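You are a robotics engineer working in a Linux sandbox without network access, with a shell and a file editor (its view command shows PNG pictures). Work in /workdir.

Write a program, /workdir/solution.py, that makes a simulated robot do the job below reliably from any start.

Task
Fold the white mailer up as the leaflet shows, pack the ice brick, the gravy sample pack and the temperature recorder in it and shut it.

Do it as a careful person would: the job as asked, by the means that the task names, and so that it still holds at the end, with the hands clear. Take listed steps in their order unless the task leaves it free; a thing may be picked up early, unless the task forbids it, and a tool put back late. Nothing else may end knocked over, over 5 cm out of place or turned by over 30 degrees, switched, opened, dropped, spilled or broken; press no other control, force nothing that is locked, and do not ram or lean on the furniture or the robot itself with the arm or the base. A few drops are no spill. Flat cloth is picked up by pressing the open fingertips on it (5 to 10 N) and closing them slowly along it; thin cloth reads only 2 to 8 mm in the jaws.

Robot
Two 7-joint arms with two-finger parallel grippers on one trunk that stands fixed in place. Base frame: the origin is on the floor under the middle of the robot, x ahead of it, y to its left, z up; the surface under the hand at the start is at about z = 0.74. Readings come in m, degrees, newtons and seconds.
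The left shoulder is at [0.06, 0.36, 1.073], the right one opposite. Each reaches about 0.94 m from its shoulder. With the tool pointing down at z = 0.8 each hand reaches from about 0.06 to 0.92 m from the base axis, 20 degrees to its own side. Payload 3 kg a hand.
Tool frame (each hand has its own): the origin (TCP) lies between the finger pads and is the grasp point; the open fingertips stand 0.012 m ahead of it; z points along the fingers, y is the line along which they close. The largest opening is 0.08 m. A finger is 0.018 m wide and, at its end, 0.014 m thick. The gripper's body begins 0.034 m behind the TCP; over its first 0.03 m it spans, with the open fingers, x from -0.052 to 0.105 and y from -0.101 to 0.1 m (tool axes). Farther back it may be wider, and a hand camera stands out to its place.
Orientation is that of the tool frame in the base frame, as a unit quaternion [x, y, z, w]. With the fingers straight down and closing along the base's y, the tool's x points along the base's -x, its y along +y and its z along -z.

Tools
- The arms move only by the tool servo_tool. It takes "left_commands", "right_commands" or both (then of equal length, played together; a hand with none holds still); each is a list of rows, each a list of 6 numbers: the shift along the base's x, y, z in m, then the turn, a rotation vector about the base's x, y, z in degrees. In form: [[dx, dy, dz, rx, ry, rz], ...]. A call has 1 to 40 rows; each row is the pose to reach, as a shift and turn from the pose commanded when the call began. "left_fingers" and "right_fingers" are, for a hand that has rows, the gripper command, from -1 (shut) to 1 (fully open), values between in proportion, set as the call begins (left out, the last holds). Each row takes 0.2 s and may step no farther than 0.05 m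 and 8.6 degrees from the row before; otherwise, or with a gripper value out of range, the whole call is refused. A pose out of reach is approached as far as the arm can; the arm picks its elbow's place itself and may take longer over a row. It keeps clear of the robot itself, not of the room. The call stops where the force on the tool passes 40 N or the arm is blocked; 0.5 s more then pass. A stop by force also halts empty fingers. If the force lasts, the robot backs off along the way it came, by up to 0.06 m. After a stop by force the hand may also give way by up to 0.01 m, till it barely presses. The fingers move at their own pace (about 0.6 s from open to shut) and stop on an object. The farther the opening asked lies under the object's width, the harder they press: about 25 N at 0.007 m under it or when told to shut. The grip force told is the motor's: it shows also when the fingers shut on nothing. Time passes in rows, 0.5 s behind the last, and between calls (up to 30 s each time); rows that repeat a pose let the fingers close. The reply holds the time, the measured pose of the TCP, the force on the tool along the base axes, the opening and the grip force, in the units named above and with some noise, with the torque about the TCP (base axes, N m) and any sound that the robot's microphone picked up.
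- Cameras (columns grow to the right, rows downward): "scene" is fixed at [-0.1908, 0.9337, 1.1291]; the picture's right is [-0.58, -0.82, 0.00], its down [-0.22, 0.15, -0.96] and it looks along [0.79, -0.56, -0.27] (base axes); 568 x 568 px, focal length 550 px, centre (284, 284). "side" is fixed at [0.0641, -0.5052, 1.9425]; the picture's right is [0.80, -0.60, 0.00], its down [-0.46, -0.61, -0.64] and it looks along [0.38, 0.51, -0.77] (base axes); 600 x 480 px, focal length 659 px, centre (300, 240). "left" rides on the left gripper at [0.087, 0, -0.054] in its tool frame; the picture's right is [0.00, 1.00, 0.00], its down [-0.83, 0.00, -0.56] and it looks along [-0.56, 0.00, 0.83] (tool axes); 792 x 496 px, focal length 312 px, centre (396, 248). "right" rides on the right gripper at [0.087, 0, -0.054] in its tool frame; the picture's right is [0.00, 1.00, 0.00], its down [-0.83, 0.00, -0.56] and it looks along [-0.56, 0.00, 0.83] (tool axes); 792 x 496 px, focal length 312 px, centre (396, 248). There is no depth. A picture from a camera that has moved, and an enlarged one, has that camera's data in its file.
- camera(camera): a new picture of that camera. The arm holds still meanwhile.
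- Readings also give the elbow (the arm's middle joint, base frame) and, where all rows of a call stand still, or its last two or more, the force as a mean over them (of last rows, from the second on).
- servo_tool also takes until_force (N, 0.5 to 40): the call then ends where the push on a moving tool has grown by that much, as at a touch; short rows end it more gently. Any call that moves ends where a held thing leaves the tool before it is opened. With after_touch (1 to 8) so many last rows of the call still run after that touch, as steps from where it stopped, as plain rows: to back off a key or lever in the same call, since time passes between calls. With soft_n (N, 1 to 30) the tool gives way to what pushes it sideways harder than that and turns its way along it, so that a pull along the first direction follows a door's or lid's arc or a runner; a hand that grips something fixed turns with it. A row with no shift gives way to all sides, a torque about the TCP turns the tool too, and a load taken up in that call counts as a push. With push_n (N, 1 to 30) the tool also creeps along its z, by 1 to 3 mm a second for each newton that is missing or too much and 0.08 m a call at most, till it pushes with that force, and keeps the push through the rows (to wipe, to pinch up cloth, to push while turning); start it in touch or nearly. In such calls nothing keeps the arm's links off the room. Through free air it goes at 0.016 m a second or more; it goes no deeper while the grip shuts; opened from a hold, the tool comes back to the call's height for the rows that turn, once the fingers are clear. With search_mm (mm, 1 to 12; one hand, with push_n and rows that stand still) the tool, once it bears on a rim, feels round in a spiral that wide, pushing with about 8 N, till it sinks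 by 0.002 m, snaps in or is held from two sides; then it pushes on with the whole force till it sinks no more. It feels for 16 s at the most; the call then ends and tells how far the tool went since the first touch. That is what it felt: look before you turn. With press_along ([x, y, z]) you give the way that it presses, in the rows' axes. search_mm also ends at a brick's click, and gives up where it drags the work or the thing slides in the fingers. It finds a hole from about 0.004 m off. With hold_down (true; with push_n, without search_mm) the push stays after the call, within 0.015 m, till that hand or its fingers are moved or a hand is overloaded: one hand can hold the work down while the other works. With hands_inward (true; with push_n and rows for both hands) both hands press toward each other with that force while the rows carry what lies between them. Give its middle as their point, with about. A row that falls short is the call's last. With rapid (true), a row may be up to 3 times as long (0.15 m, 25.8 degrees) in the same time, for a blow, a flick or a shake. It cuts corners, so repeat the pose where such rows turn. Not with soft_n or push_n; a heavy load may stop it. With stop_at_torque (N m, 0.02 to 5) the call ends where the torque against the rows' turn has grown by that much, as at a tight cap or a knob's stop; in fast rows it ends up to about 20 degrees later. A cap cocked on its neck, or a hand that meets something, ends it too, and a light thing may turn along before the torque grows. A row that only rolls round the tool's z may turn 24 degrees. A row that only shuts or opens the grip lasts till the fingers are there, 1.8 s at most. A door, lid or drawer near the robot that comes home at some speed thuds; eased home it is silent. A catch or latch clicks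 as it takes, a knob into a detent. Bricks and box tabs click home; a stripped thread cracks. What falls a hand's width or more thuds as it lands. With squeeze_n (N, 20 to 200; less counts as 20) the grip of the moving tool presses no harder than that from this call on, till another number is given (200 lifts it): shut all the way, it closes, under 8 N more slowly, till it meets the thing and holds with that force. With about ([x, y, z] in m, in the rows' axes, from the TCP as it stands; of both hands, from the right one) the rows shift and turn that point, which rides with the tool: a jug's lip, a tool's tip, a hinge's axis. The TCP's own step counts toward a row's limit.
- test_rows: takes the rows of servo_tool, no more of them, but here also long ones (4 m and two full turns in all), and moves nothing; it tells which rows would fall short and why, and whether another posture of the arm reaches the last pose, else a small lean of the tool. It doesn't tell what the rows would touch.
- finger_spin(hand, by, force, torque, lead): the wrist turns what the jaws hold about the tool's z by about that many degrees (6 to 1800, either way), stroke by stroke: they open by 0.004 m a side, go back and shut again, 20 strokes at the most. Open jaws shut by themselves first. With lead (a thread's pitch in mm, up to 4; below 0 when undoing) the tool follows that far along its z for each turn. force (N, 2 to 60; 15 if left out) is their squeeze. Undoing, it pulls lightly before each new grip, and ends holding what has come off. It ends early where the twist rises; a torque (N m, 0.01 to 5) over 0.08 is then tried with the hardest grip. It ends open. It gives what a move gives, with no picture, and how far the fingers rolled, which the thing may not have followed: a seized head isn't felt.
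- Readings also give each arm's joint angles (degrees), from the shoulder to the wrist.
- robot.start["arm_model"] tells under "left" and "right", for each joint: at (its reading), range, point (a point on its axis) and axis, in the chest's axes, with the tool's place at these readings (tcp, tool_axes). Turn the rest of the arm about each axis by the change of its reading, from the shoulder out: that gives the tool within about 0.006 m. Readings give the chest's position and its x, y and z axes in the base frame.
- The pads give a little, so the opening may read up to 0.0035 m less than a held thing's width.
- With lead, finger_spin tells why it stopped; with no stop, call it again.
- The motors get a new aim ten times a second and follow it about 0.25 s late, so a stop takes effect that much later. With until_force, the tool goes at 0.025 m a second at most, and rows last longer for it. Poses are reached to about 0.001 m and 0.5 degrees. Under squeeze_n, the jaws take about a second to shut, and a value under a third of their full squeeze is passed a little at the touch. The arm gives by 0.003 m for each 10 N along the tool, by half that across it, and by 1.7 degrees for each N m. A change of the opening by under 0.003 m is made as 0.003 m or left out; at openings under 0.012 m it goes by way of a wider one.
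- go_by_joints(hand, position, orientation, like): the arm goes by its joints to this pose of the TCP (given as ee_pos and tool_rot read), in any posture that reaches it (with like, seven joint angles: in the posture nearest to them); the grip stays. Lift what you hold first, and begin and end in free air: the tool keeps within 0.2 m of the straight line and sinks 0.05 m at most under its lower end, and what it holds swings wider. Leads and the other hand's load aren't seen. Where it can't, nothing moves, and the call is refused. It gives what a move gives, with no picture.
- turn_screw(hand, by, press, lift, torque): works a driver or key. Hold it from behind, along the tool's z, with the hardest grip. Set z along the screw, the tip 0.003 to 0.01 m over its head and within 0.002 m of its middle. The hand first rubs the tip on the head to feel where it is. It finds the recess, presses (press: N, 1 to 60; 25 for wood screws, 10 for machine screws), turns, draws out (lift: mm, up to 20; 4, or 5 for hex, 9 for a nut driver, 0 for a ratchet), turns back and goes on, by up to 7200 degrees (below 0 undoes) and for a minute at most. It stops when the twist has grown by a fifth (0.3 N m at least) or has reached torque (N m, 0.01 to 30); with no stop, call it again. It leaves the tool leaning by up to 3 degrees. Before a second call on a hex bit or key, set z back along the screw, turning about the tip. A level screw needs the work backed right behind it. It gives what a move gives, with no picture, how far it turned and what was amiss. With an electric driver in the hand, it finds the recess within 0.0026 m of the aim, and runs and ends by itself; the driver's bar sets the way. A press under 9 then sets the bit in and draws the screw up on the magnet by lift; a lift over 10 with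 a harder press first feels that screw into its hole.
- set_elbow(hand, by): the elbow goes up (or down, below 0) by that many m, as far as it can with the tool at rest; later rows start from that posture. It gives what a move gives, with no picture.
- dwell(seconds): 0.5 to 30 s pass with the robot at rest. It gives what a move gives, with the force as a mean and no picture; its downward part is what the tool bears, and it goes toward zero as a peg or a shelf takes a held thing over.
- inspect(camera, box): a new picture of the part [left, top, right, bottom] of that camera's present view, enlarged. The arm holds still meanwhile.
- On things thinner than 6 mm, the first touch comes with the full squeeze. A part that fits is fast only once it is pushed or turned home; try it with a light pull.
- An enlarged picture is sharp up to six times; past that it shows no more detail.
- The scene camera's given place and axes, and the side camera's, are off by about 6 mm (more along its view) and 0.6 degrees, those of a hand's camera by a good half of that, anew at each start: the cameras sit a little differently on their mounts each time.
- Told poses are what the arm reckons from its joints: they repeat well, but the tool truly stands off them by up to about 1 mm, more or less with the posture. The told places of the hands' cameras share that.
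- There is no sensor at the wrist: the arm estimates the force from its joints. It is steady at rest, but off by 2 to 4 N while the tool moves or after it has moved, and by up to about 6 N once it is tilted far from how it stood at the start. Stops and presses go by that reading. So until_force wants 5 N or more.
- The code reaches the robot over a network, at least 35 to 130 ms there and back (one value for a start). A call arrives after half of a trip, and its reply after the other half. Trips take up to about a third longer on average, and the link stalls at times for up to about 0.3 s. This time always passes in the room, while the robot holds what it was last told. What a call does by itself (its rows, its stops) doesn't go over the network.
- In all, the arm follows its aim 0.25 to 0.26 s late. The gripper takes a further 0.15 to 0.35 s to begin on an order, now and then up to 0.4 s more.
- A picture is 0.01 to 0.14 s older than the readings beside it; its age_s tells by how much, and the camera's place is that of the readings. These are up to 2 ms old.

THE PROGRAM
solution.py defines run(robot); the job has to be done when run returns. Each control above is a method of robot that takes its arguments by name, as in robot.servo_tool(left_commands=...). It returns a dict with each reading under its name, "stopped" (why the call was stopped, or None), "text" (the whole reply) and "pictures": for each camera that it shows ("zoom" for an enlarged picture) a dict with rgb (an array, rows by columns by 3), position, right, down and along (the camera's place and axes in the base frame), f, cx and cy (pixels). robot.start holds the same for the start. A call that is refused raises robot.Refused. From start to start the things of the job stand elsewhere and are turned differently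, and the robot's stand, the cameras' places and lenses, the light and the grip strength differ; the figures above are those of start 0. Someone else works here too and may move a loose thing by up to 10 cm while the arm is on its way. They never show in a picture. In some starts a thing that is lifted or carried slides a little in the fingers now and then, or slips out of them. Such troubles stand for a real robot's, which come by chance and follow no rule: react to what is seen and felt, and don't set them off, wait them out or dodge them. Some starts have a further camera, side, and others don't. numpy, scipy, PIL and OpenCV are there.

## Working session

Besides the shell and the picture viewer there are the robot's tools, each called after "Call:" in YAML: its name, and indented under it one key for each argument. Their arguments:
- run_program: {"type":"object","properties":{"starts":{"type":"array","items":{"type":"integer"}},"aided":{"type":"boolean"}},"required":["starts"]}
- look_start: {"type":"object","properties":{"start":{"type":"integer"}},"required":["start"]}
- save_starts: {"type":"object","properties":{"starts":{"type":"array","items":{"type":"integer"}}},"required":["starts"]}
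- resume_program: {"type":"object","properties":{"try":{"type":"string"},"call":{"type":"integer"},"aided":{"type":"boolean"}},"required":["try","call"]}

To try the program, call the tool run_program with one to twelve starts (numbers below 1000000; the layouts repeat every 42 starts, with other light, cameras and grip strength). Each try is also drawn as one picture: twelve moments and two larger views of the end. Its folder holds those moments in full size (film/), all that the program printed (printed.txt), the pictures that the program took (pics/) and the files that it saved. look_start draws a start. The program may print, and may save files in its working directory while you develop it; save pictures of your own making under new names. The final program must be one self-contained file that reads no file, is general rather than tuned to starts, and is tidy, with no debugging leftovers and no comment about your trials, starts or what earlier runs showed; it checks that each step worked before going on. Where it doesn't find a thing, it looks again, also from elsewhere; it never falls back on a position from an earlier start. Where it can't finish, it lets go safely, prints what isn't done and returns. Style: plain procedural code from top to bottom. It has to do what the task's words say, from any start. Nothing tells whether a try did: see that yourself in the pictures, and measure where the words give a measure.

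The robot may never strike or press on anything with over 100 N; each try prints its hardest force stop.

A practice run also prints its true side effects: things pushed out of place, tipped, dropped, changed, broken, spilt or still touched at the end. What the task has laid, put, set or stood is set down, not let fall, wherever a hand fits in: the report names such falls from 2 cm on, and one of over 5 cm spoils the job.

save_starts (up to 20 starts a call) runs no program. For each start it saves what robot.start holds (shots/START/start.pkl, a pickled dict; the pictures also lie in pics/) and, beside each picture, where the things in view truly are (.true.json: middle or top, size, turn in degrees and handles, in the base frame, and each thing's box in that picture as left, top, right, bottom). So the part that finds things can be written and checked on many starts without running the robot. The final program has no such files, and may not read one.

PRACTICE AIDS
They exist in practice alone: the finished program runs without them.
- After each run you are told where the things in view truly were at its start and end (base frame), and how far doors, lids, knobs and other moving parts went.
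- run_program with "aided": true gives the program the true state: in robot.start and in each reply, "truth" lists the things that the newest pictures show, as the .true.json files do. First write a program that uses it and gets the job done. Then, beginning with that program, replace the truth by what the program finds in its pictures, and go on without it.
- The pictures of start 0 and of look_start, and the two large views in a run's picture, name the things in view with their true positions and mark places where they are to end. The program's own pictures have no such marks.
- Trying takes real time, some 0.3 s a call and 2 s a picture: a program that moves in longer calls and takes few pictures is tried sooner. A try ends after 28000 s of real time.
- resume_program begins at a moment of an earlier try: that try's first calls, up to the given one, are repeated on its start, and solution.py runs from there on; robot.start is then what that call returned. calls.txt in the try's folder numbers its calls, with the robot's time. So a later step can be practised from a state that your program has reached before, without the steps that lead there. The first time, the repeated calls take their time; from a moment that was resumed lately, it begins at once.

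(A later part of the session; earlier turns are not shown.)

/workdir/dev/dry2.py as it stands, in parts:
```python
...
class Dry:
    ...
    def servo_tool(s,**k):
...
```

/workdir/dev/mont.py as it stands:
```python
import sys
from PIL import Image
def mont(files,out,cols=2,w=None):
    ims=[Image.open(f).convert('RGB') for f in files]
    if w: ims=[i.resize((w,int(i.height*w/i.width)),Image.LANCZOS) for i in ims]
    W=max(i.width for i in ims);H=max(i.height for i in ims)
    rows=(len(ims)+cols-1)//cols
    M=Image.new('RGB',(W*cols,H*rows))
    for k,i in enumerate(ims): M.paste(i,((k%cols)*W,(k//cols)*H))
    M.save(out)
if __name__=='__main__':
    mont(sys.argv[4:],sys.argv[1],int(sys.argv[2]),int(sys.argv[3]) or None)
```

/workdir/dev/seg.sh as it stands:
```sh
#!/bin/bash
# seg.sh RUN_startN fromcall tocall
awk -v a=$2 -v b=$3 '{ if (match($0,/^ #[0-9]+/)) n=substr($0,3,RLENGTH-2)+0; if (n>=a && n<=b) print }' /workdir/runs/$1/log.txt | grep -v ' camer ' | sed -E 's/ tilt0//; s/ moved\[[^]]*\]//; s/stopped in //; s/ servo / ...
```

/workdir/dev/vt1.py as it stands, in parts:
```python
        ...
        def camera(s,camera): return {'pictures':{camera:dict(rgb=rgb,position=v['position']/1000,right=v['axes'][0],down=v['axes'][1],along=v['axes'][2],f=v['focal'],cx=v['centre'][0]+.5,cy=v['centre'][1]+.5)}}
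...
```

```bash
cd /workdir && for s in 2 3 6 8 9 11 14 15 16; do echo $s; awk '/^== 11/,/^== 12/' runs/078_start$s/log.txt | grep -E 'release_front|^V ' | sed -E 's/ j\[[^]]*\]//g; s/ servo / /; s/<[a-z_]+:[0-9]+//; s/ tilt0//' | cut -c1-150 | tail -4; done
```

```text
2
V l ok a0.89/152 1s at[545.3 79.4 -0.2] moved[0.3 -0.6 -0.2] err[-1.7 -1.6 -0.2] tilt1 back=90/89
 #340 812s release_front:972 r5 m[-60.1 -68. 55.8] F[1. -1. -0.6] g39.8/0
 #341 814s release_front:973 r5 m[-59.4 -68.1 165.9] F[1.7 -1.6 -0.7] g39.8/0
V r ok a0.86/221 3s at[546.3 82.1 -0.1] moved[1.1 2.7 0.1] err[0.3 1.1 -0.1] front=88/89 Lw?=0/5
3
V l ok a0.84/148 1s at[545.4 79.1 -0.1] moved[0.4 -0.9 -0.1] err[-0.6 -1.9 -0.1] tilt1 back=90/89
 #296 728s release_front:972 r5 m[-60.4 -67.4 55.7] F[-0.1 2.6 -1.7] g40.5/0
 #297 730s release_front:973 r5 m[-60.3 -67.8 166. ] F[0.1 1. -0.2] g40.5/0
V r ok a0.80/216 1s at[545.3 82.6 -0.4] moved[-0.1 3.5 -0.2] err[0.3 1.6 -0.4] front=88/89 Lw?=0/6
6
V l ok a0.89/150 1s at[538.5 79.4 0.1] moved[0.5 -0.6 0.1] err[-1.5 -2.6 0.1] tilt1 back=90/89
 #344 855s release_front:972 r5 m[-59.2 -67.5 55. ] F[-0.8 1.2 -1.3] g39.7/0
 #345 856s release_front:973 r5 m[-59.7 -67.7 164.5] F[-0.6 0.4 0.2] g39.7/0
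V r ok a0.88/216 2s at[540.8 83.6 0.2] moved[2.3 4.2 0.2] err[0.8 1.6 0.2] front=88/89 Lw?=0/6
8
V l ok a0.87/151 1s at[544.7 79.3 0.1] moved[-0.3 -0.7 0.1] err[-2.3 -0.7 0.1] back=90/89
 #327 798s release_front:972 r5 m[-57.3 -68.8 54.2] F[-0.4 -0.2 -0.8] g39.6/0
 #328 800s release_front:973 r5 m[-56.4 -68.2 164.6] F[0.2 -0.6 -0.8] g39.6/0
V r ok a0.86/219 1s at[546.2 80.8 0.1] moved[1.6 1.6 0.1] err[-0.8 0.8 0.1] front=88/89 Lw?=0/5
9
V l ok a0.94/150 1s at[541.4 79.2 0.4] moved[-0.6 -0.8 0.4] err[-0.6 0.2 0.4] tilt1 back=90/89
 #314 768s release_front:972 r5 m[-60. -67.9 53.5] F[0.7 -0.2 -1.1] g39.6/0
 #315 770s release_front:973 r5 m[-59.7 -67.7 163. ] F[0.5 1. -1.3] g39.6/0
V r ok a0.89/219 1s at[542.5 81.9 0.3] moved[1.1 2.7 -0.1] err[0.5 1.9 0.3] front=88/89
11
V l ok a0.92/153 1s at[546.1 80.4 -0.1] moved[1.1 0.4 -0.1] err[-0.9 0.4 -0.1] back=90/89
 #318 765s release_front:972 r5 m[-59.7 -69.8 55. ] F[-2.3 -1. 1.4] g39.5/0
 #319 766s release_front:973 r5 m[-59.7 -69.5 165.5] F[-1.4 0.2 -1.3] g39.5/0
V r ok a0.92/222 1s at[547.3 82.7 0. ] moved[1.2 2.4 0.1] err[0.3 2.7 0. ] front=88/89 Lw?=0/4
14
V l ok a0.86/146 1s at[545.8 79.1 -0. ] moved[0.8 -0.9 -0. ] err[-1.2 -2.9 -0. ] tilt1 back=90/89
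 #356 869s release_front:972 r5 m[-59.4 -67.5 55.7] F[-1.1 1.5 -0.4] g40.3/0
 #357 871s release_front:973 r5 m[-59.8 -67.7 165.9] F[-0.9 0.5 0.3] g40.3/0
V r ok a0.80/218 2s at[548.6 82.2 -1.4] moved[2.7 3.1 -1.4] err[0.6 1.2 -0.4] front=88/89 Lw?=0/6
15
V l ok a0.92/149 2s at[545.7 79.8 0.2] moved[0.7 -0.2 0.2] err[-1.3 -1.2 0.2] back=90/89
 #328 788s release_front:972 r5 m[-59.1 -67.6 54. ] F[2.7 -0.7 -1.8] g39.7/0
 #329 789s release_front:973 r5 m[-59.6 -68. 163.7] F[1.1 -0.5 -1.3] g39.7/0
V r ok a0.88/214 1s at[547.6 83.8 0.1] moved[1.9 4. -0.1] err[0.6 2.8 0.1] front=88/89 Lw?=0/3
16
V l ok a0.85/148 2s at[530.8 78.9 -0.1] moved[0.8 -1.1 -0.1] err[-2.2 -1.1 -0.1] tilt1 back=90/89 Ro?=87/90
 #332 800s release_front:972 r5 m[-58.6 -67.1 54.1] F[-1.2 -0.8 -0.2] g40.4/0
 #333 801s release_front:973 r5 m[-59.5 -67.6 164.3] F[-1.2 -0.8 0.1] g40.4/0
V r ok a0.84/219 1s at[533.6 82.4 -0.4] moved[2.8 3.4 -0.3] err[0.6 2.4 -0.4] front=88/89 Lw?=0/6 Ro?=87/90
```

```bash
cd /workdir && cat > solution.py <<'E'
import time
def run(robot):
    L=open('log.txt','w')
    def show(tag,r):
        t=[x for x in r.get('truth',[]) if x['name']=='white mailer']
        print(tag,r['time_s'],[round(v*1000,1) for v in r['right_ee_pos']],r['right_contact_force'],r['right_finger_gap'],r['right_grip_force'],r['stopped'],[(x['centre'],x['yaw'],x['tilt']) for x in t],file=L); L.flush()
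    show('start',robot.start)
    time.sleep(1.9)
    r=robot.servo_tool(right_commands=[[0]*6]*5,right_fingers=0.0); show('open',r)
    show('pic',robot.camera(camera='right'))
    robot.camera(camera='left')
    r=robot.servo_tool(right_commands=[[0,0,.022*i,0,0,0] for i in range(1,6)]); show('rise',r)
    show('pic',robot.camera(camera='right'))
    robot.camera(camera='left')
E
```

```text
(no output)
```

Call:
resume_program:
  try: "078_start13"
  call: 311
  aided: true

```text
start 13: the program crashed; ended at 751 s after 2 calls; force stops 0; side effects: sample box front is still touched; picture: runs/079_start13/film.png
truly, at the start (base frame, m): white mailer middle [0.509, 0.205, 0.741], turned -91.0 degrees; ice brick middle [0.441, -0.219, 0.748], turned 154.0 degrees; white mailer inside top [0.513, 0.205, 0.743], turned -91.0 degrees; gravy sample pack middle [0.604, -0.243, 0.748], turned 106.0 degrees; temperature recorder middle [0.697, -0.028, 0.748], turned -155.0 degrees; white mailer left back ear middle [0.604, 0.324, 0.741], turned to 0.0 degrees (shut 90.0, open 0.0); white mailer left outer wall middle [0.512, 0.338, 0.741], turned to -0.0 degrees (shut 90.0, open 0.0); white mailer left wall top middle [0.512, 0.376, 0.741], turned to 0.0 degrees (shut 90.0, open 0.0); white mailer left lid wing middle [0.697, 0.314, 0.741], turned to 0.0 degrees (shut 90.0, open 0.0); white mailer left inner wall middle [0.513, 0.413, 0.741], turned to 0.0 degrees (shut 90.0, open 0.0); white mailer back wall middle [0.603, 0.203, 0.741], turned to -0.0 degrees (shut 90.0, open 0.0); white mailer lid middle [0.695, 0.201, 0.741], turned to -0.0 degrees (shut 90.0, open 0.0); white mailer right inner wall middle [0.505, -0.003, 0.741],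 turned to 0.0 degrees (shut 90.0, open 0.0); white mailer left front ear middle [0.419, 0.328, 0.741], turned to -0.0 degrees (shut 90.0, open 0.0); white mailer right wall top middle [0.506, 0.034, 0.741], turned to 0.0 degrees (shut 90.0, open 0.0); white mailer front wall middle [0.416, 0.207, 0.741], turned to 0.0 degrees (shut 90.0, open 0.0)
truly, at the end (base frame, m): white mailer middle [0.564, 0.081, 0.742], turned -90.0 degrees; ice brick middle [0.397, -0.25, 0.748], turned -180.0 degrees; white mailer inside top [0.568, 0.081, 0.743], turned -90.0 degrees; gravy sample pack middle [0.579, -0.25, 0.748], turned 0.0 degrees; temperature recorder middle [0.72, -0.25, 0.748], turned 180.0 degrees; white mailer right front ear middle [0.532, -0.014, 0.775], turned to 89.5 degrees (shut 90.0, open 0.0); white mailer front wall middle [0.505, 0.081, 0.776], turned to 89.8 degrees (shut 90.0, open 0.0); white mailer right inner wall middle [0.565, -0.01, 0.777], turned to 91.0 degrees (shut 90.0, open 0.0); white mailer right wall top middle [0.565, -0.014, 0.811], turned to 88.4 degrees (shut 90.0, open 0.0); white mailer right outer wall middle [0.565, -0.017, 0.777], turned to 89.6 degrees (shut 90.0, open 0.0); white mailer right back ear middle [0.598, -0.014, 0.775], turned to 89.5 degrees (shut 90.0, open 0.0); white mailer back wall middle [0.624, 0.081, 0.776], turned to 89.6 degrees (shut 90.0, open 0.0); white mailer right lid wing middle [0.625, -0.031, 0.868], turned to 0.8 degrees (shut 90.0, open 0.0); white mailer lid middle [0.625, 0.081, 0.868], turned to 0.2 degrees (shut 90.0, open 0.0); white mailer left front ear middle [0.531, 0.176, 0.775], turned to 89.5 degrees (shut 90.0, open 0.0); white mailer left inner wall middle [0.564, 0.173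, 0.777], turned to 90.6 degrees (shut 90.0, open 0.0)
truly, parts that move: white mailer left back ear turns from 90 (shut) to 0 (open) degrees: 0 at the start, -51.5 to 136.9 on the way, 89.8 at the end; white mailer left outer wall turns from 90 (shut) to 0 (open) degrees: -0 at the start, -0.8 to 90.4 on the way, 89.6 at the end; white mailer left wall top turns from 90 (shut) to 0 (open) degrees: 0 at the start, -0.4 to 99.7 on the way, 88.9 at the end; white mailer left lid wing turns from 90 (shut) to 0 (open) degrees: 0 at the start, 0 to 17.2 on the way, 3.8 at the end; white mailer left inner wall turns from 90 (shut) to 0 (open) degrees: 0 at the start, 0 to 108.5 on the way, 90.6 at the end; white mailer back wall turns from 90 (shut) to 0 (open) degrees: -0 at the start, -0 to 154 on the way, 89.6 at the end; white mailer lid turns from 90 (shut) to 0 (open) degrees: -0 at the start, -0.2 to 2.5 on the way, 0.2 at the end; white mailer right inner wall turns from 90 (shut) to 0 (open) degrees: 0 at the start, 0 to 107.3 on the way, 91 at the end
Traceback (most recent call last):
  File "solution.py", line 10, in run
    show('pic',robot.camera(camera='right'))
    ~~~~^^^^^^^^^^^^^^^^^^^^^^^^^^^^^^^^^^^^
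  File "solution.py", line 6, in show
    print(tag,r['time_s'],[round(v*1000,1) for v in r['right_ee_pos']],r['right_contact_force'],r['right_finger_gap'],r['right_grip_force'],r['stopped'],[(x['centre'],x['yaw'],x['tilt']) for x in t],file=L); L.flush()
              ~^^^^^^^^^^
KeyError: 'time_s'
```

```bash
cd /workdir && cat runs/079_start13/log.txt; ls runs/079_start13/pics; cat > solution.py <<'E'
import time
def run(robot):
    L=open('log.txt','w')
    def show(tag,r):
        t=[x for x in r.get('truth',[]) if x['name']=='white mailer']
        if 'time_s' in r: print(tag,r['time_s'],[round(v*1000,1) for v in r['right_ee_pos']],r['right_contact_force'],r['right_finger_gap'],r['right_grip_force'],r['stopped'],end=' ',file=L)
        print([(x['centre'],x['yaw'],x['tilt']) for x in t],file=L); L.flush()
    show('start',robot.start)
    show('pic',robot.camera(camera='right'))
    robot.inspect(camera='right',box=[296,230,496,400])
    r=robot.servo_tool(right_commands=[[0]*6]*5,right_fingers=0.0); show('open',r)
    show('pic',robot.camera(camera='right'))
    robot.inspect(camera='right',box=[296,230,596,480])
    robot.camera(camera='left')
E
```

```text
start 747.3 [486.7, 10.5, 793.9] [-0.7, 2.0, -3.0] 0.0022 44.3 None [([0.547, 0.081, 0.742], -90.0, 0)]
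open 751.2 [486.9, 10.5, 793.8] [-0.5, 1.5, -2.3] 0.0402 0.1 None [([0.564, 0.081, 0.742], -90.0, 0)]
362_left.json
362_left.png
364_right.json
364_right.png
```

Call:
resume_program:
  try: "078_start13"
  call: 311
  aided: true

```text
start 13: the program ran to its end; ended at 750 s after 6 calls; force stops 0; side effects: sample box front is still touched; picture: runs/080_start13/film.png
truly, at the start (base frame, m): white mailer middle [0.509, 0.205, 0.741], turned -91.0 degrees; ice brick middle [0.441, -0.219, 0.748], turned 154.0 degrees; white mailer inside top [0.513, 0.205, 0.743], turned -91.0 degrees; gravy sample pack middle [0.604, -0.243, 0.748], turned 106.0 degrees; temperature recorder middle [0.697, -0.028, 0.748], turned -155.0 degrees; white mailer left back ear middle [0.604, 0.324, 0.741], turned to 0.0 degrees (shut 90.0, open 0.0); white mailer left outer wall middle [0.512, 0.338, 0.741], turned to -0.0 degrees (shut 90.0, open 0.0); white mailer left wall top middle [0.512, 0.376, 0.741], turned to 0.0 degrees (shut 90.0, open 0.0); white mailer left lid wing middle [0.697, 0.314, 0.741], turned to 0.0 degrees (shut 90.0, open 0.0); white mailer left inner wall middle [0.513, 0.413, 0.741], turned to 0.0 degrees (shut 90.0, open 0.0); white mailer back wall middle [0.603, 0.203, 0.741], turned to -0.0 degrees (shut 90.0, open 0.0); white mailer lid middle [0.695, 0.201, 0.741], turned to -0.0 degrees (shut 90.0, open 0.0); white mailer right inner wall middle [0.505, -0.003, 0.741], turned to 0.0 degrees (shut 90.0, open 0.0); white mailer left front ear middle [0.419, 0.328, 0.741], turned to -0.0 degrees (shut 90.0, open 0.0); white mailer right wall top middle [0.506, 0.034, 0.741], turned to 0.0 degrees (shut 90.0, open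 0.0); white mailer front wall middle [0.416, 0.207, 0.741], turned to 0.0 degrees (shut 90.0, open 0.0)
truly, at the end (base frame, m): white mailer middle [0.565, 0.08, 0.742], turned -90.0 degrees; ice brick middle [0.397, -0.25, 0.748], turned -180.0 degrees; white mailer inside top [0.569, 0.08, 0.743], turned -90.0 degrees; gravy sample pack middle [0.579, -0.25, 0.748], turned 0.0 degrees; white mailer right front ear middle [0.532, -0.014, 0.775], turned to 89.5 degrees (shut 90.0, open 0.0); white mailer front wall middle [0.506, 0.081, 0.776], turned to 89.6 degrees (shut 90.0, open 0.0); white mailer right inner wall middle [0.565, -0.011, 0.777], turned to 91.0 degrees (shut 90.0, open 0.0); white mailer right wall top middle [0.565, -0.015, 0.811], turned to 88.4 degrees (shut 90.0, open 0.0); white mailer right outer wall middle [0.565, -0.018, 0.777], turned to 89.6 degrees (shut 90.0, open 0.0); white mailer right back ear middle [0.598, -0.015, 0.775], turned to 89.5 degrees (shut 90.0, open 0.0); white mailer back wall middle [0.625, 0.08, 0.776], turned to 89.6 degrees (shut 90.0, open 0.0); white mailer right lid wing middle [0.624, -0.033, 0.868], turned to 0.8 degrees (shut 90.0, open 0.0); white mailer lid middle [0.625, 0.08, 0.868], turned to 0.5 degrees (shut 90.0, open 0.0); white mailer left inner wall middle [0.566, 0.172, 0.777], turned to 90.6 degrees (shut 90.0, open 0.0); white mailer left wall top middle [0.566, 0.176, 0.811], turned to 88.8 degrees (shut 90.0, open 0.0); white mailer left outer wall middle [0.566, 0.179, 0.777], turned to 89.6 degrees (shut 90.0, open 0.0)
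truly, parts that move: white mailer left back ear turns from 90 (shut) to 0 (open) degrees: 0 at the start, 0 to 0 on the way, 0 at the end; white mailer left outer wall turns from 90 (shut) to 0 (open) degrees: -0 at the start, -0 to 89.6 on the way, 89.6 at the end; white mailer left wall top turns from 90 (shut) to 0 (open) degrees: 0 at the start, 0 to 88.8 on the way, 88.8 at the end; white mailer left lid wing turns from 90 (shut) to 0 (open) degrees: 0 at the start, 0 to 0 on the way, 0 at the end; white mailer left inner wall turns from 90 (shut) to 0 (open) degrees: 0 at the start, 0 to 90.6 on the way, 90.6 at the end; white mailer back wall turns from 90 (shut) to 0 (open) degrees: -0 at the start, -0 to 89.6 on the way, 89.6 at the end; white mailer lid turns from 90 (shut) to 0 (open) degrees: -0 at the start, -0 to 0.8 on the way, 0.5 at the end; white mailer right inner wall turns from 90 (shut) to 0 (open) degrees: 0 at the start, 0 to 91 on the way, 91 at the end
```

```bash
cd /workdir && cat runs/080_start13/log.txt; ls runs/080_start13/pics; python3 dev/mont.py /tmp/m.png 2 700 $(ls runs/080_start13/pics/*zoom*.png runs/080_start13/pics/*right.png | sort | head -4)
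```

```text
start 747.3 [486.9, 10.4, 793.8] [-0.7, 2.0, -3.0] 0.0022 43.8 None [([0.547, 0.081, 0.742], -90.0, 0)]
[([0.547, 0.081, 0.742], -90.0, 0)]
open 749.5 [487.0, 10.5, 793.7] [-0.3, 2.1, -1.7] 0.0402 0.0 None [([0.565, 0.08, 0.742], -90.0, 0)]
[([0.565, 0.08, 0.742], -90.0, 0)]
363_left.json
363_left.png
364_right.json
364_right.png
365_zoom.json
365_zoom.png
367_right.json
367_right.png
368_zoom.json
368_zoom.png
369_left.json
369_left.png
```

View /tmp/m.png

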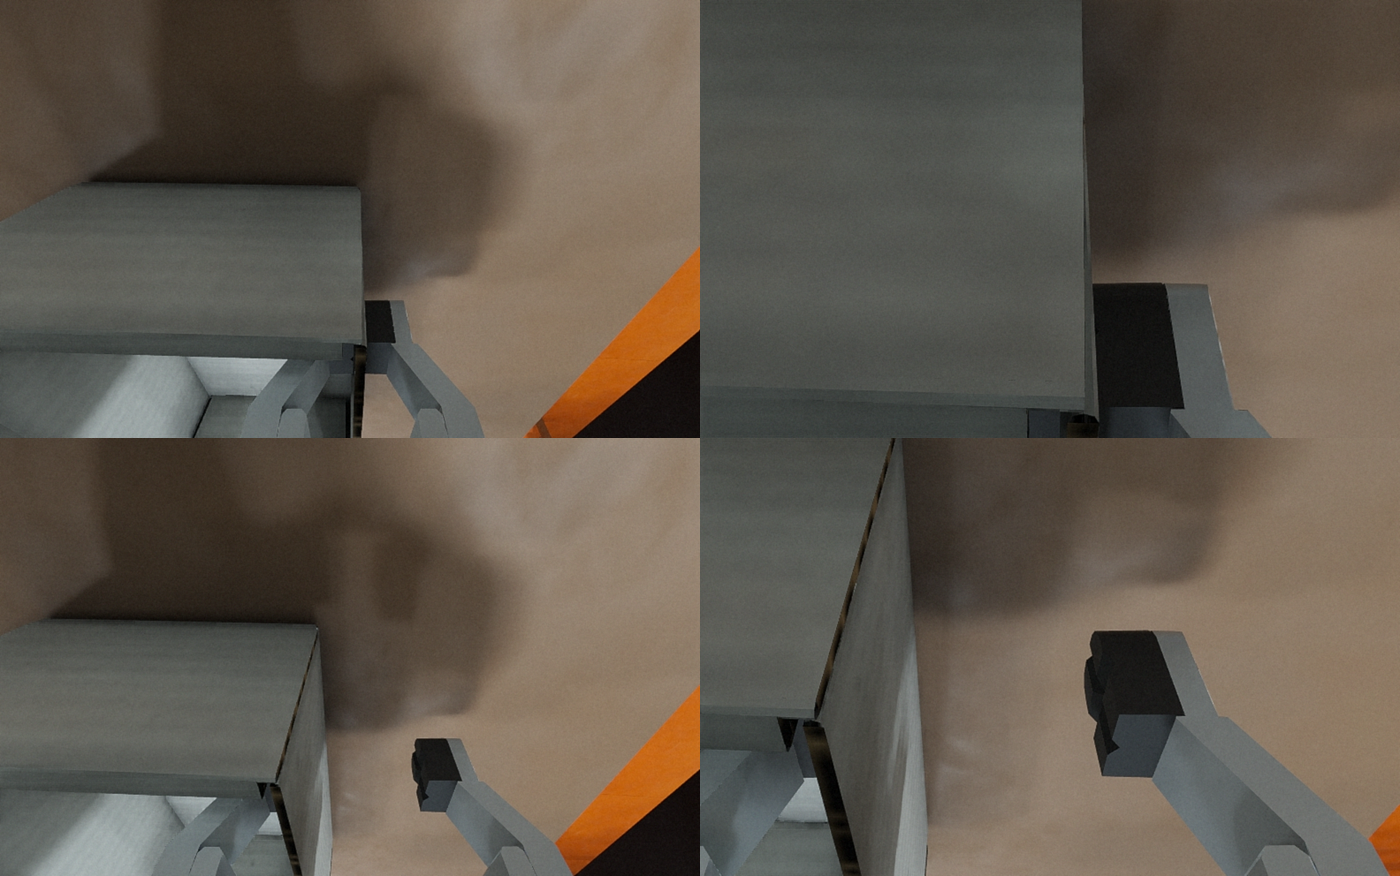

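```bash
cd /workdir && cat > solution.py <<'E'
import numpy as np
def run(robot):
    L=open('log.txt','w')
    def show(tag,r):
        t=[x for x in r.get('truth',[]) if x['name']=='white mailer']
        if 'time_s' in r: print(tag,[round(v*1000,1) for v in r['right_ee_pos']],r['right_contact_force'],r['right_wrist_torque'],r['right_finger_gap'],r['stopped'],end=' ',file=L)
        print([(x['centre'],x['yaw'],x['tilt']) for x in t],file=L); L.flush()
    def mv(tag,d,n=4,**k):
        d=np.array(d,float)*[.001,.001,.001,1,1,1]
        show(tag,robot.servo_tool(right_commands=[list(d*(i+1)/n) for i in range(n)]+[list(d)]*2,**k))
    robot.camera(camera='right')
    mv('open',[0]*6,right_fingers=-0.6)
    mv('x+',[5,0,0,0,0,0])
    mv('y+',[0,10,0,0,0,0])
    mv('down',[0,0,-4,0,0,0])
    mv('x+',[5,0,0,0,0,0])
    mv('up',[0,0,4,0,0,0])
    mv('open',[0]*6,right_fingers=0)
    mv('ry+',[0,0,0,0,12,0],about=[0.02,0,0])
    mv('ry0',[0,0,0,0,-12,0],about=[0.02,0,0])
    mv('x+',[5,0,0,0,0,0])
    mv('ry-',[0,0,0,0,-12,0],about=[0.02,0,0])
    mv('ry0',[0,0,0,0,12,0],about=[0.02,0,0])
    mv('x+',[5,0,0,0,0,0])
    mv('up',[0,0,15,0,0,0])
    mv('up',[0,0,15,0,0,0])
    robot.camera(camera='right')
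    robot.inspect(camera='right',box=[250,330,400,496])
E
```

```text
(no output)
```

Call:
resume_program:
  try: "078_start13"
  call: 311
  aided: true

```text
start 13: the program ran to its end; ended at 774 s after 18 calls; force stops 0; side effects: none; picture: runs/081_start13/film.png
truly, at the start (base frame, m): white mailer middle [0.509, 0.205, 0.741], turned -91.0 degrees; ice brick middle [0.441, -0.219, 0.748], turned 154.0 degrees; white mailer inside top [0.513, 0.205, 0.743], turned -91.0 degrees; gravy sample pack middle [0.604, -0.243, 0.748], turned 106.0 degrees; temperature recorder middle [0.697, -0.028, 0.748], turned -155.0 degrees; white mailer left back ear middle [0.604, 0.324, 0.741], turned to 0.0 degrees (shut 90.0, open 0.0); white mailer left outer wall middle [0.512, 0.338, 0.741], turned to -0.0 degrees (shut 90.0, open 0.0); white mailer left wall top middle [0.512, 0.376, 0.741], turned to 0.0 degrees (shut 90.0, open 0.0); white mailer left lid wing middle [0.697, 0.314, 0.741], turned to 0.0 degrees (shut 90.0, open 0.0); white mailer left inner wall middle [0.513, 0.413, 0.741], turned to 0.0 degrees (shut 90.0, open 0.0); white mailer back wall middle [0.603, 0.203, 0.741], turned to -0.0 degrees (shut 90.0, open 0.0); white mailer lid middle [0.695, 0.201, 0.741], turned to -0.0 degrees (shut 90.0, open 0.0); white mailer right inner wall middle [0.505, -0.003, 0.741], turned to 0.0 degrees (shut 90.0, open 0.0); white mailer left front ear middle [0.419, 0.328, 0.741], turned to -0.0 degrees (shut 90.0, open 0.0); white mailer right wall top middle [0.506, 0.034, 0.741], turned to 0.0 degrees (shut 90.0, open 0.0); white mailer front wall middle [0.416, 0.207, 0.741], turned to 0.0 degrees (shut 90.0, open 0.0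)
truly, at the end (base frame, m): white mailer middle [0.558, 0.084, 0.741], turned -91.0 degrees; ice brick middle [0.397, -0.25, 0.748], turned -180.0 degrees; white mailer inside top [0.562, 0.084, 0.743], turned -91.0 degrees; gravy sample pack middle [0.579, -0.25, 0.748], turned 0.0 degrees; temperature recorder middle [0.72, -0.25, 0.748], turned 180.0 degrees; white mailer right wall top middle [0.557, -0.012, 0.811], turned to 88.5 degrees (shut 90.0, open 0.0); white mailer right front ear middle [0.525, -0.011, 0.775], turned to 89.5 degrees (shut 90.0, open 0.0); white mailer right inner wall middle [0.557, -0.008, 0.777], turned to 90.9 degrees (shut 90.0, open 0.0); white mailer right outer wall middle [0.557, -0.015, 0.776], turned to 89.6 degrees (shut 90.0, open 0.0); white mailer front wall middle [0.499, 0.084, 0.776], turned to 89.7 degrees (shut 90.0, open 0.0); white mailer right back ear middle [0.59, -0.012, 0.775], turned to 89.5 degrees (shut 90.0, open 0.0); white mailer right lid wing middle [0.616, -0.03, 0.868], turned to 0.8 degrees (shut 90.0, open 0.0); white mailer lid middle [0.618, 0.083, 0.868], turned to 0.5 degrees (shut 90.0, open 0.0); white mailer back wall middle [0.618, 0.083, 0.776], turned to 89.5 degrees (shut 90.0, open 0.0); white mailer left wall top middle [0.559, 0.179, 0.811], turned to 88.8 degrees (shut 90.0, open 0.0); white mailer left front ear middle [0.527, 0.179, 0.775], turned to 89.5 degrees (shut 90.0, open 0.0)
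truly, parts that move: white mailer left back ear turns from 90 (shut) to 0 (open) degrees: 0 at the start, 0 to 0 on the way, 0 at the end; white mailer left outer wall turns from 90 (shut) to 0 (open) degrees: -0 at the start, -0 to -0 on the way, -0 at the end; white mailer left wall top turns from 90 (shut) to 0 (open) degrees: 0 at the start, 0 to 88.8 on the way, 88.8 at the end; white mailer left lid wing turns from 90 (shut) to 0 (open) degrees: 0 at the start, 0 to 0 on the way, 0 at the end; white mailer left inner wall turns from 90 (shut) to 0 (open) degrees: 0 at the start, 0 to 90.6 on the way, 90.6 at the end; white mailer back wall turns from 90 (shut) to 0 (open) degrees: -0 at the start, -0 to 89.5 on the way, 89.5 at the end; white mailer lid turns from 90 (shut) to 0 (open) degrees: -0 at the start, -0 to 0.8 on the way, 0.5 at the end; white mailer right inner wall turns from 90 (shut) to 0 (open) degrees: 0 at the start, 0 to 90.9 on the way, 90.9 at the end
```

```bash
cd /workdir && cat runs/081_start13/log.txt; W=200 dev/seg.sh 078_start5 0 2000 | awk '/^== 4/,/^== 5/' | sed -E 's/ j\[[^]]*\]//' | head -32
```

```text
open [487.1, 10.5, 793.8] [-0.5, 2.2, -2.0] [-0.18, 0.03, -0.24] 0.0162 None [([0.554, 0.081, 0.742], -90.0, 0)]
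x+ [491.7, 10.5, 793.7] [-0.3, 1.4, 0.1] [-0.11, 0.07, -0.2] 0.0162 None [([0.558, 0.08, 0.741], -91.0, 0)]
y+ [492.1, 20.5, 793.3] [0.5, 0.6, -1.1] [0.05, 0.05, -0.17] 0.0162 None [([0.558, 0.084, 0.741], -91.0, 0)]
down [492.2, 20.4, 789.4] [-0.1, -0.1, -0.5] [0.11, 0.05, -0.17] 0.0162 None [([0.558, 0.084, 0.741], -91.0, 0)]
x+ [496.4, 20.5, 789.1] [1.0, 1.1, -1.0] [-0.04, 0.21, -0.21] 0.0162 None [([0.558, 0.084, 0.741], -91.0, 0)]
up [496.6, 20.5, 793.6] [0.7, 0.7, 0.1] [0.04, 0.15, -0.24] 0.0162 None [([0.558, 0.084, 0.741], -91.0, 0)]
open [496.5, 20.5, 793.6] [0.7, 0.6, 0.1] [0.05, 0.15, -0.24] 0.0402 None [([0.558, 0.084, 0.741], -91.0, 0)]
ry+ [496.8, 20.4, 798.1] [-0.7, 1.0, -0.9] [0.0, 0.08, -0.2] 0.0402 None [([0.558, 0.084, 0.741], -91.0, 0)]
ry0 [498.0, 20.0, 793.8] [0.7, 1.2, -0.7] [-0.13, 0.22, -0.13] 0.0402 None [([0.558, 0.084, 0.741], -91.0, 0)]
x+ [502.6, 20.7, 793.7] [-0.3, 1.2, -0.8] [-0.17, 0.03, -0.07] 0.0402 None [([0.558, 0.084, 0.741], -91.0, 0)]
ry- [503.4, 20.3, 789.8] [-0.9, 1.0, -0.4] [-0.04, 0.03, -0.05] 0.0402 None [([0.558, 0.084, 0.741], -91.0, 0)]
ry0 [503.8, 20.2, 793.7] [0.2, 0.9, -0.5] [-0.04, 0.06, -0.06] 0.0402 None [([0.558, 0.084, 0.741], -91.0, 0)]
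x+ [508.8, 20.4, 793.6] [-0.2, 1.9, 0.1] [-0.17, 0.04, -0.08] 0.0402 None [([0.558, 0.084, 0.741], -91.0, 0)]
up [508.6, 20.7, 808.5] [0.0, 1.0, -0.5] [-0.05, 0.1, -0.16] 0.0402 None [([0.558, 0.084, 0.741], -91.0, 0)]
up [508.7, 20.3, 823.6] [-0.6, 1.0, -1.5] [0.07, 0.02, -0.22] 0.0402 None [([0.558, 0.084, 0.741], -91.0, 0)]
== 4 fold_back () after call 140 t=303.9
 #141 309s go_home:357 r14 m[411.4 -408.4 299.6] F[2.3 0.6 -1. ] g80.1/0
 #142 311s go_by mind_posture:350 r [-19, -21, 10, 146, 5, 56, -102] e[-0.3 0.3 -0.3] 
 #143 312s go_by mind_posture:350 r [-26, -22, 17, 146, 7, 56, -104] e[-0.4 0. -0.1] 
 #144 314s carry:998 l5 m[-62. 68.4 67.8] F[-0.3 0.3 1. ] g2.6/30
 #145 315s go_by mind_posture:350 l [6, 23, 8, 134, -3, 22, -138] e[0.2 0.1 0.3] 
 #146 316s go_by mind_posture:350 l [-1, 24, 14, 134, -10, 23, -133] e[0.1 -0.4 0.3] 
 #147 317s carry:1001 l2 m[-61.7 68.5 61. ] F[-0.5 -0.9 1.3] g2.6/30
 #148 321s look:648 r15 m[9.2 -174.8 300.2] F[2.6 1.5 0.3] g80.1/0
 #149 322s go_by mind_posture:350 r [-12, -7, 64, 127, 7, 56, 23] e[0.1 0.1 0.3] 
 #150 324s go_by mind_posture:350 r [13, -4, 40, 127, 3, 56, 26] e[-0. 0.2 -0.1] 
 #151 325s go_by mind_posture:350 r [26, -3, 26, 127, 2, 56, 27] e[-0. 0.1 0.2] 
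V r ok a0.99/203 1s at[526. 139.2 -64.7] err[1. -0.8 0.3] tilt1 back=45/46
 #153 330s go_home:357 r15 m[481.4 -290.2 299.6] F[2.5 0. 0.9] g80.1/0
 #154 331s go_by mind_posture:350 r [-6, -21, -2, 146, -1, 55, -98] e[-0.3 -0.4 0. ] 
 #155 333s go_by mind_posture:350 r [-22, -22, 13, 146, 6, 55, -103] e[-0.1 0. 0.3] 
 #156 334s fold_back:1187 l5 m[-42.9 68.6 58.3] F[0.9 -0.4 0.4] g2.6/31
 #157 340s dwell fold_back:1188 g2.6 g80.1
 #158 342s fold_back:1189 l5 m[-70.6 68.4 60. ] F[0.6 0.2 1.6] g2.6/30
 #159 344s release_front:972 l5 m[-71.3 68.3 59.9] F[0.8 -1.5 1.4] g79.6/0
 #160 345s release_front:973 l5 m[-71.8 67.7 169.9] F[0. -1. -0.1] g79.6/0
 #161 349s press:374 l17 m[0.4 199. 25.5] F[1.3 -3.3 1.7] g79.6/0
 #162 351s press:377 l5 m[0.5 199.6 17.3] F[0.1 -1.8 2.8] g79.6/0
 #163 353s press:382 l8 m[0.5 199.6 16.8] F[-3.6 -1.1 20.6] g79.6/0
 #164 355s press:384 l7 m[0.5 199.5 16.8] F[2.4 -4.9 18.1] g79.6/0
 #165 359s look:648 r15 m[9.6 -175.6 300.8] F[1.4 1.8 0.3] g80.1/0
 #166 360s go_by mind_posture:350 r [-4, -5, 56, 127, 5, 56, 24] e[-0.2 -0.5 0.1] 
 #167 362s go_by mind_posture:350 r [24, -3, 29, 127, 2, 56, 27] e[-0.3 0.3 0. ] 
 #168 363s go_by mind_posture:350 r [24, -3, 29, 127, 2, 56, 27] e[-0.6 -0.1 0.3] 
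 #169 364s go_by mind_posture:350 r [24, -3, 29, 127, 2, 56, 27] e[-0.6 -0.1 0.2] 
V r ok a0.70/199 3s at[530.7 128. -65.3] err[0.7 -1. -0.3] front=60/61 back=95/46
 #171 370s fold_back:1198 r15 m[174.8 -129.7 250.4] F[1.7 3.9 -0.3] g49.9/0
```

```bash
cd /workdir && cat > solution.py <<'E'
import numpy as np
def run(robot):
    L=open('log.txt','w')
    def mv(tag,d,n=4,**k):
        d=np.array(d,float)*[.001,.001,.001,1,1,1]
        r=robot.servo_tool(right_commands=[list(d*(i+1)/n) for i in range(n)]+[list(d)]*2,**k)
        x=[x for x in r.get('truth',[]) if x['name']=='white mailer'][0]
        print(tag,[round(v*1000) for v in r['right_ee_pos']],round(1000*r['right_finger_gap'],1),r['stopped'] or '',[round(v*1000) for v in x['centre']],x['yaw'],x['tilt'],file=L); L.flush()
        return np.array(x['centre'])*1000
    robot.camera(camera='right')
    mv('open',[0]*6,right_fingers=-0.6)
    mv('down',[0,0,-4,0,0,0])
    mv('x+',[4,0,0,0,0,0])
    mv('up',[0,0,4,0,0,0])
    mv('x+',[4,0,0,0,0,0])
    mv('y-',[0,-5,0,0,0,0])
    mv('x+',[4,0,0,0,0,0])
    mv('ry+',[0,0,0,0,8,0],about=[0.008,0,0])
    mv('ry0',[0,0,0,0,-8,0],about=[0.008,0,0])
    mv('x+',[4,0,0,0,0,0])
    for i in range(8):
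        mv('shut',[0]*6,right_fingers=-1)
        mv('work',[0,0,-2,0,0,0]); mv('work',[0,0,2,0,0,0])
        mv('open',[0]*6,right_fingers=-0.4)
        mv('next',[0,2,-1*(i%3-1),0,0,0])
E
```

```text
(no output)
```

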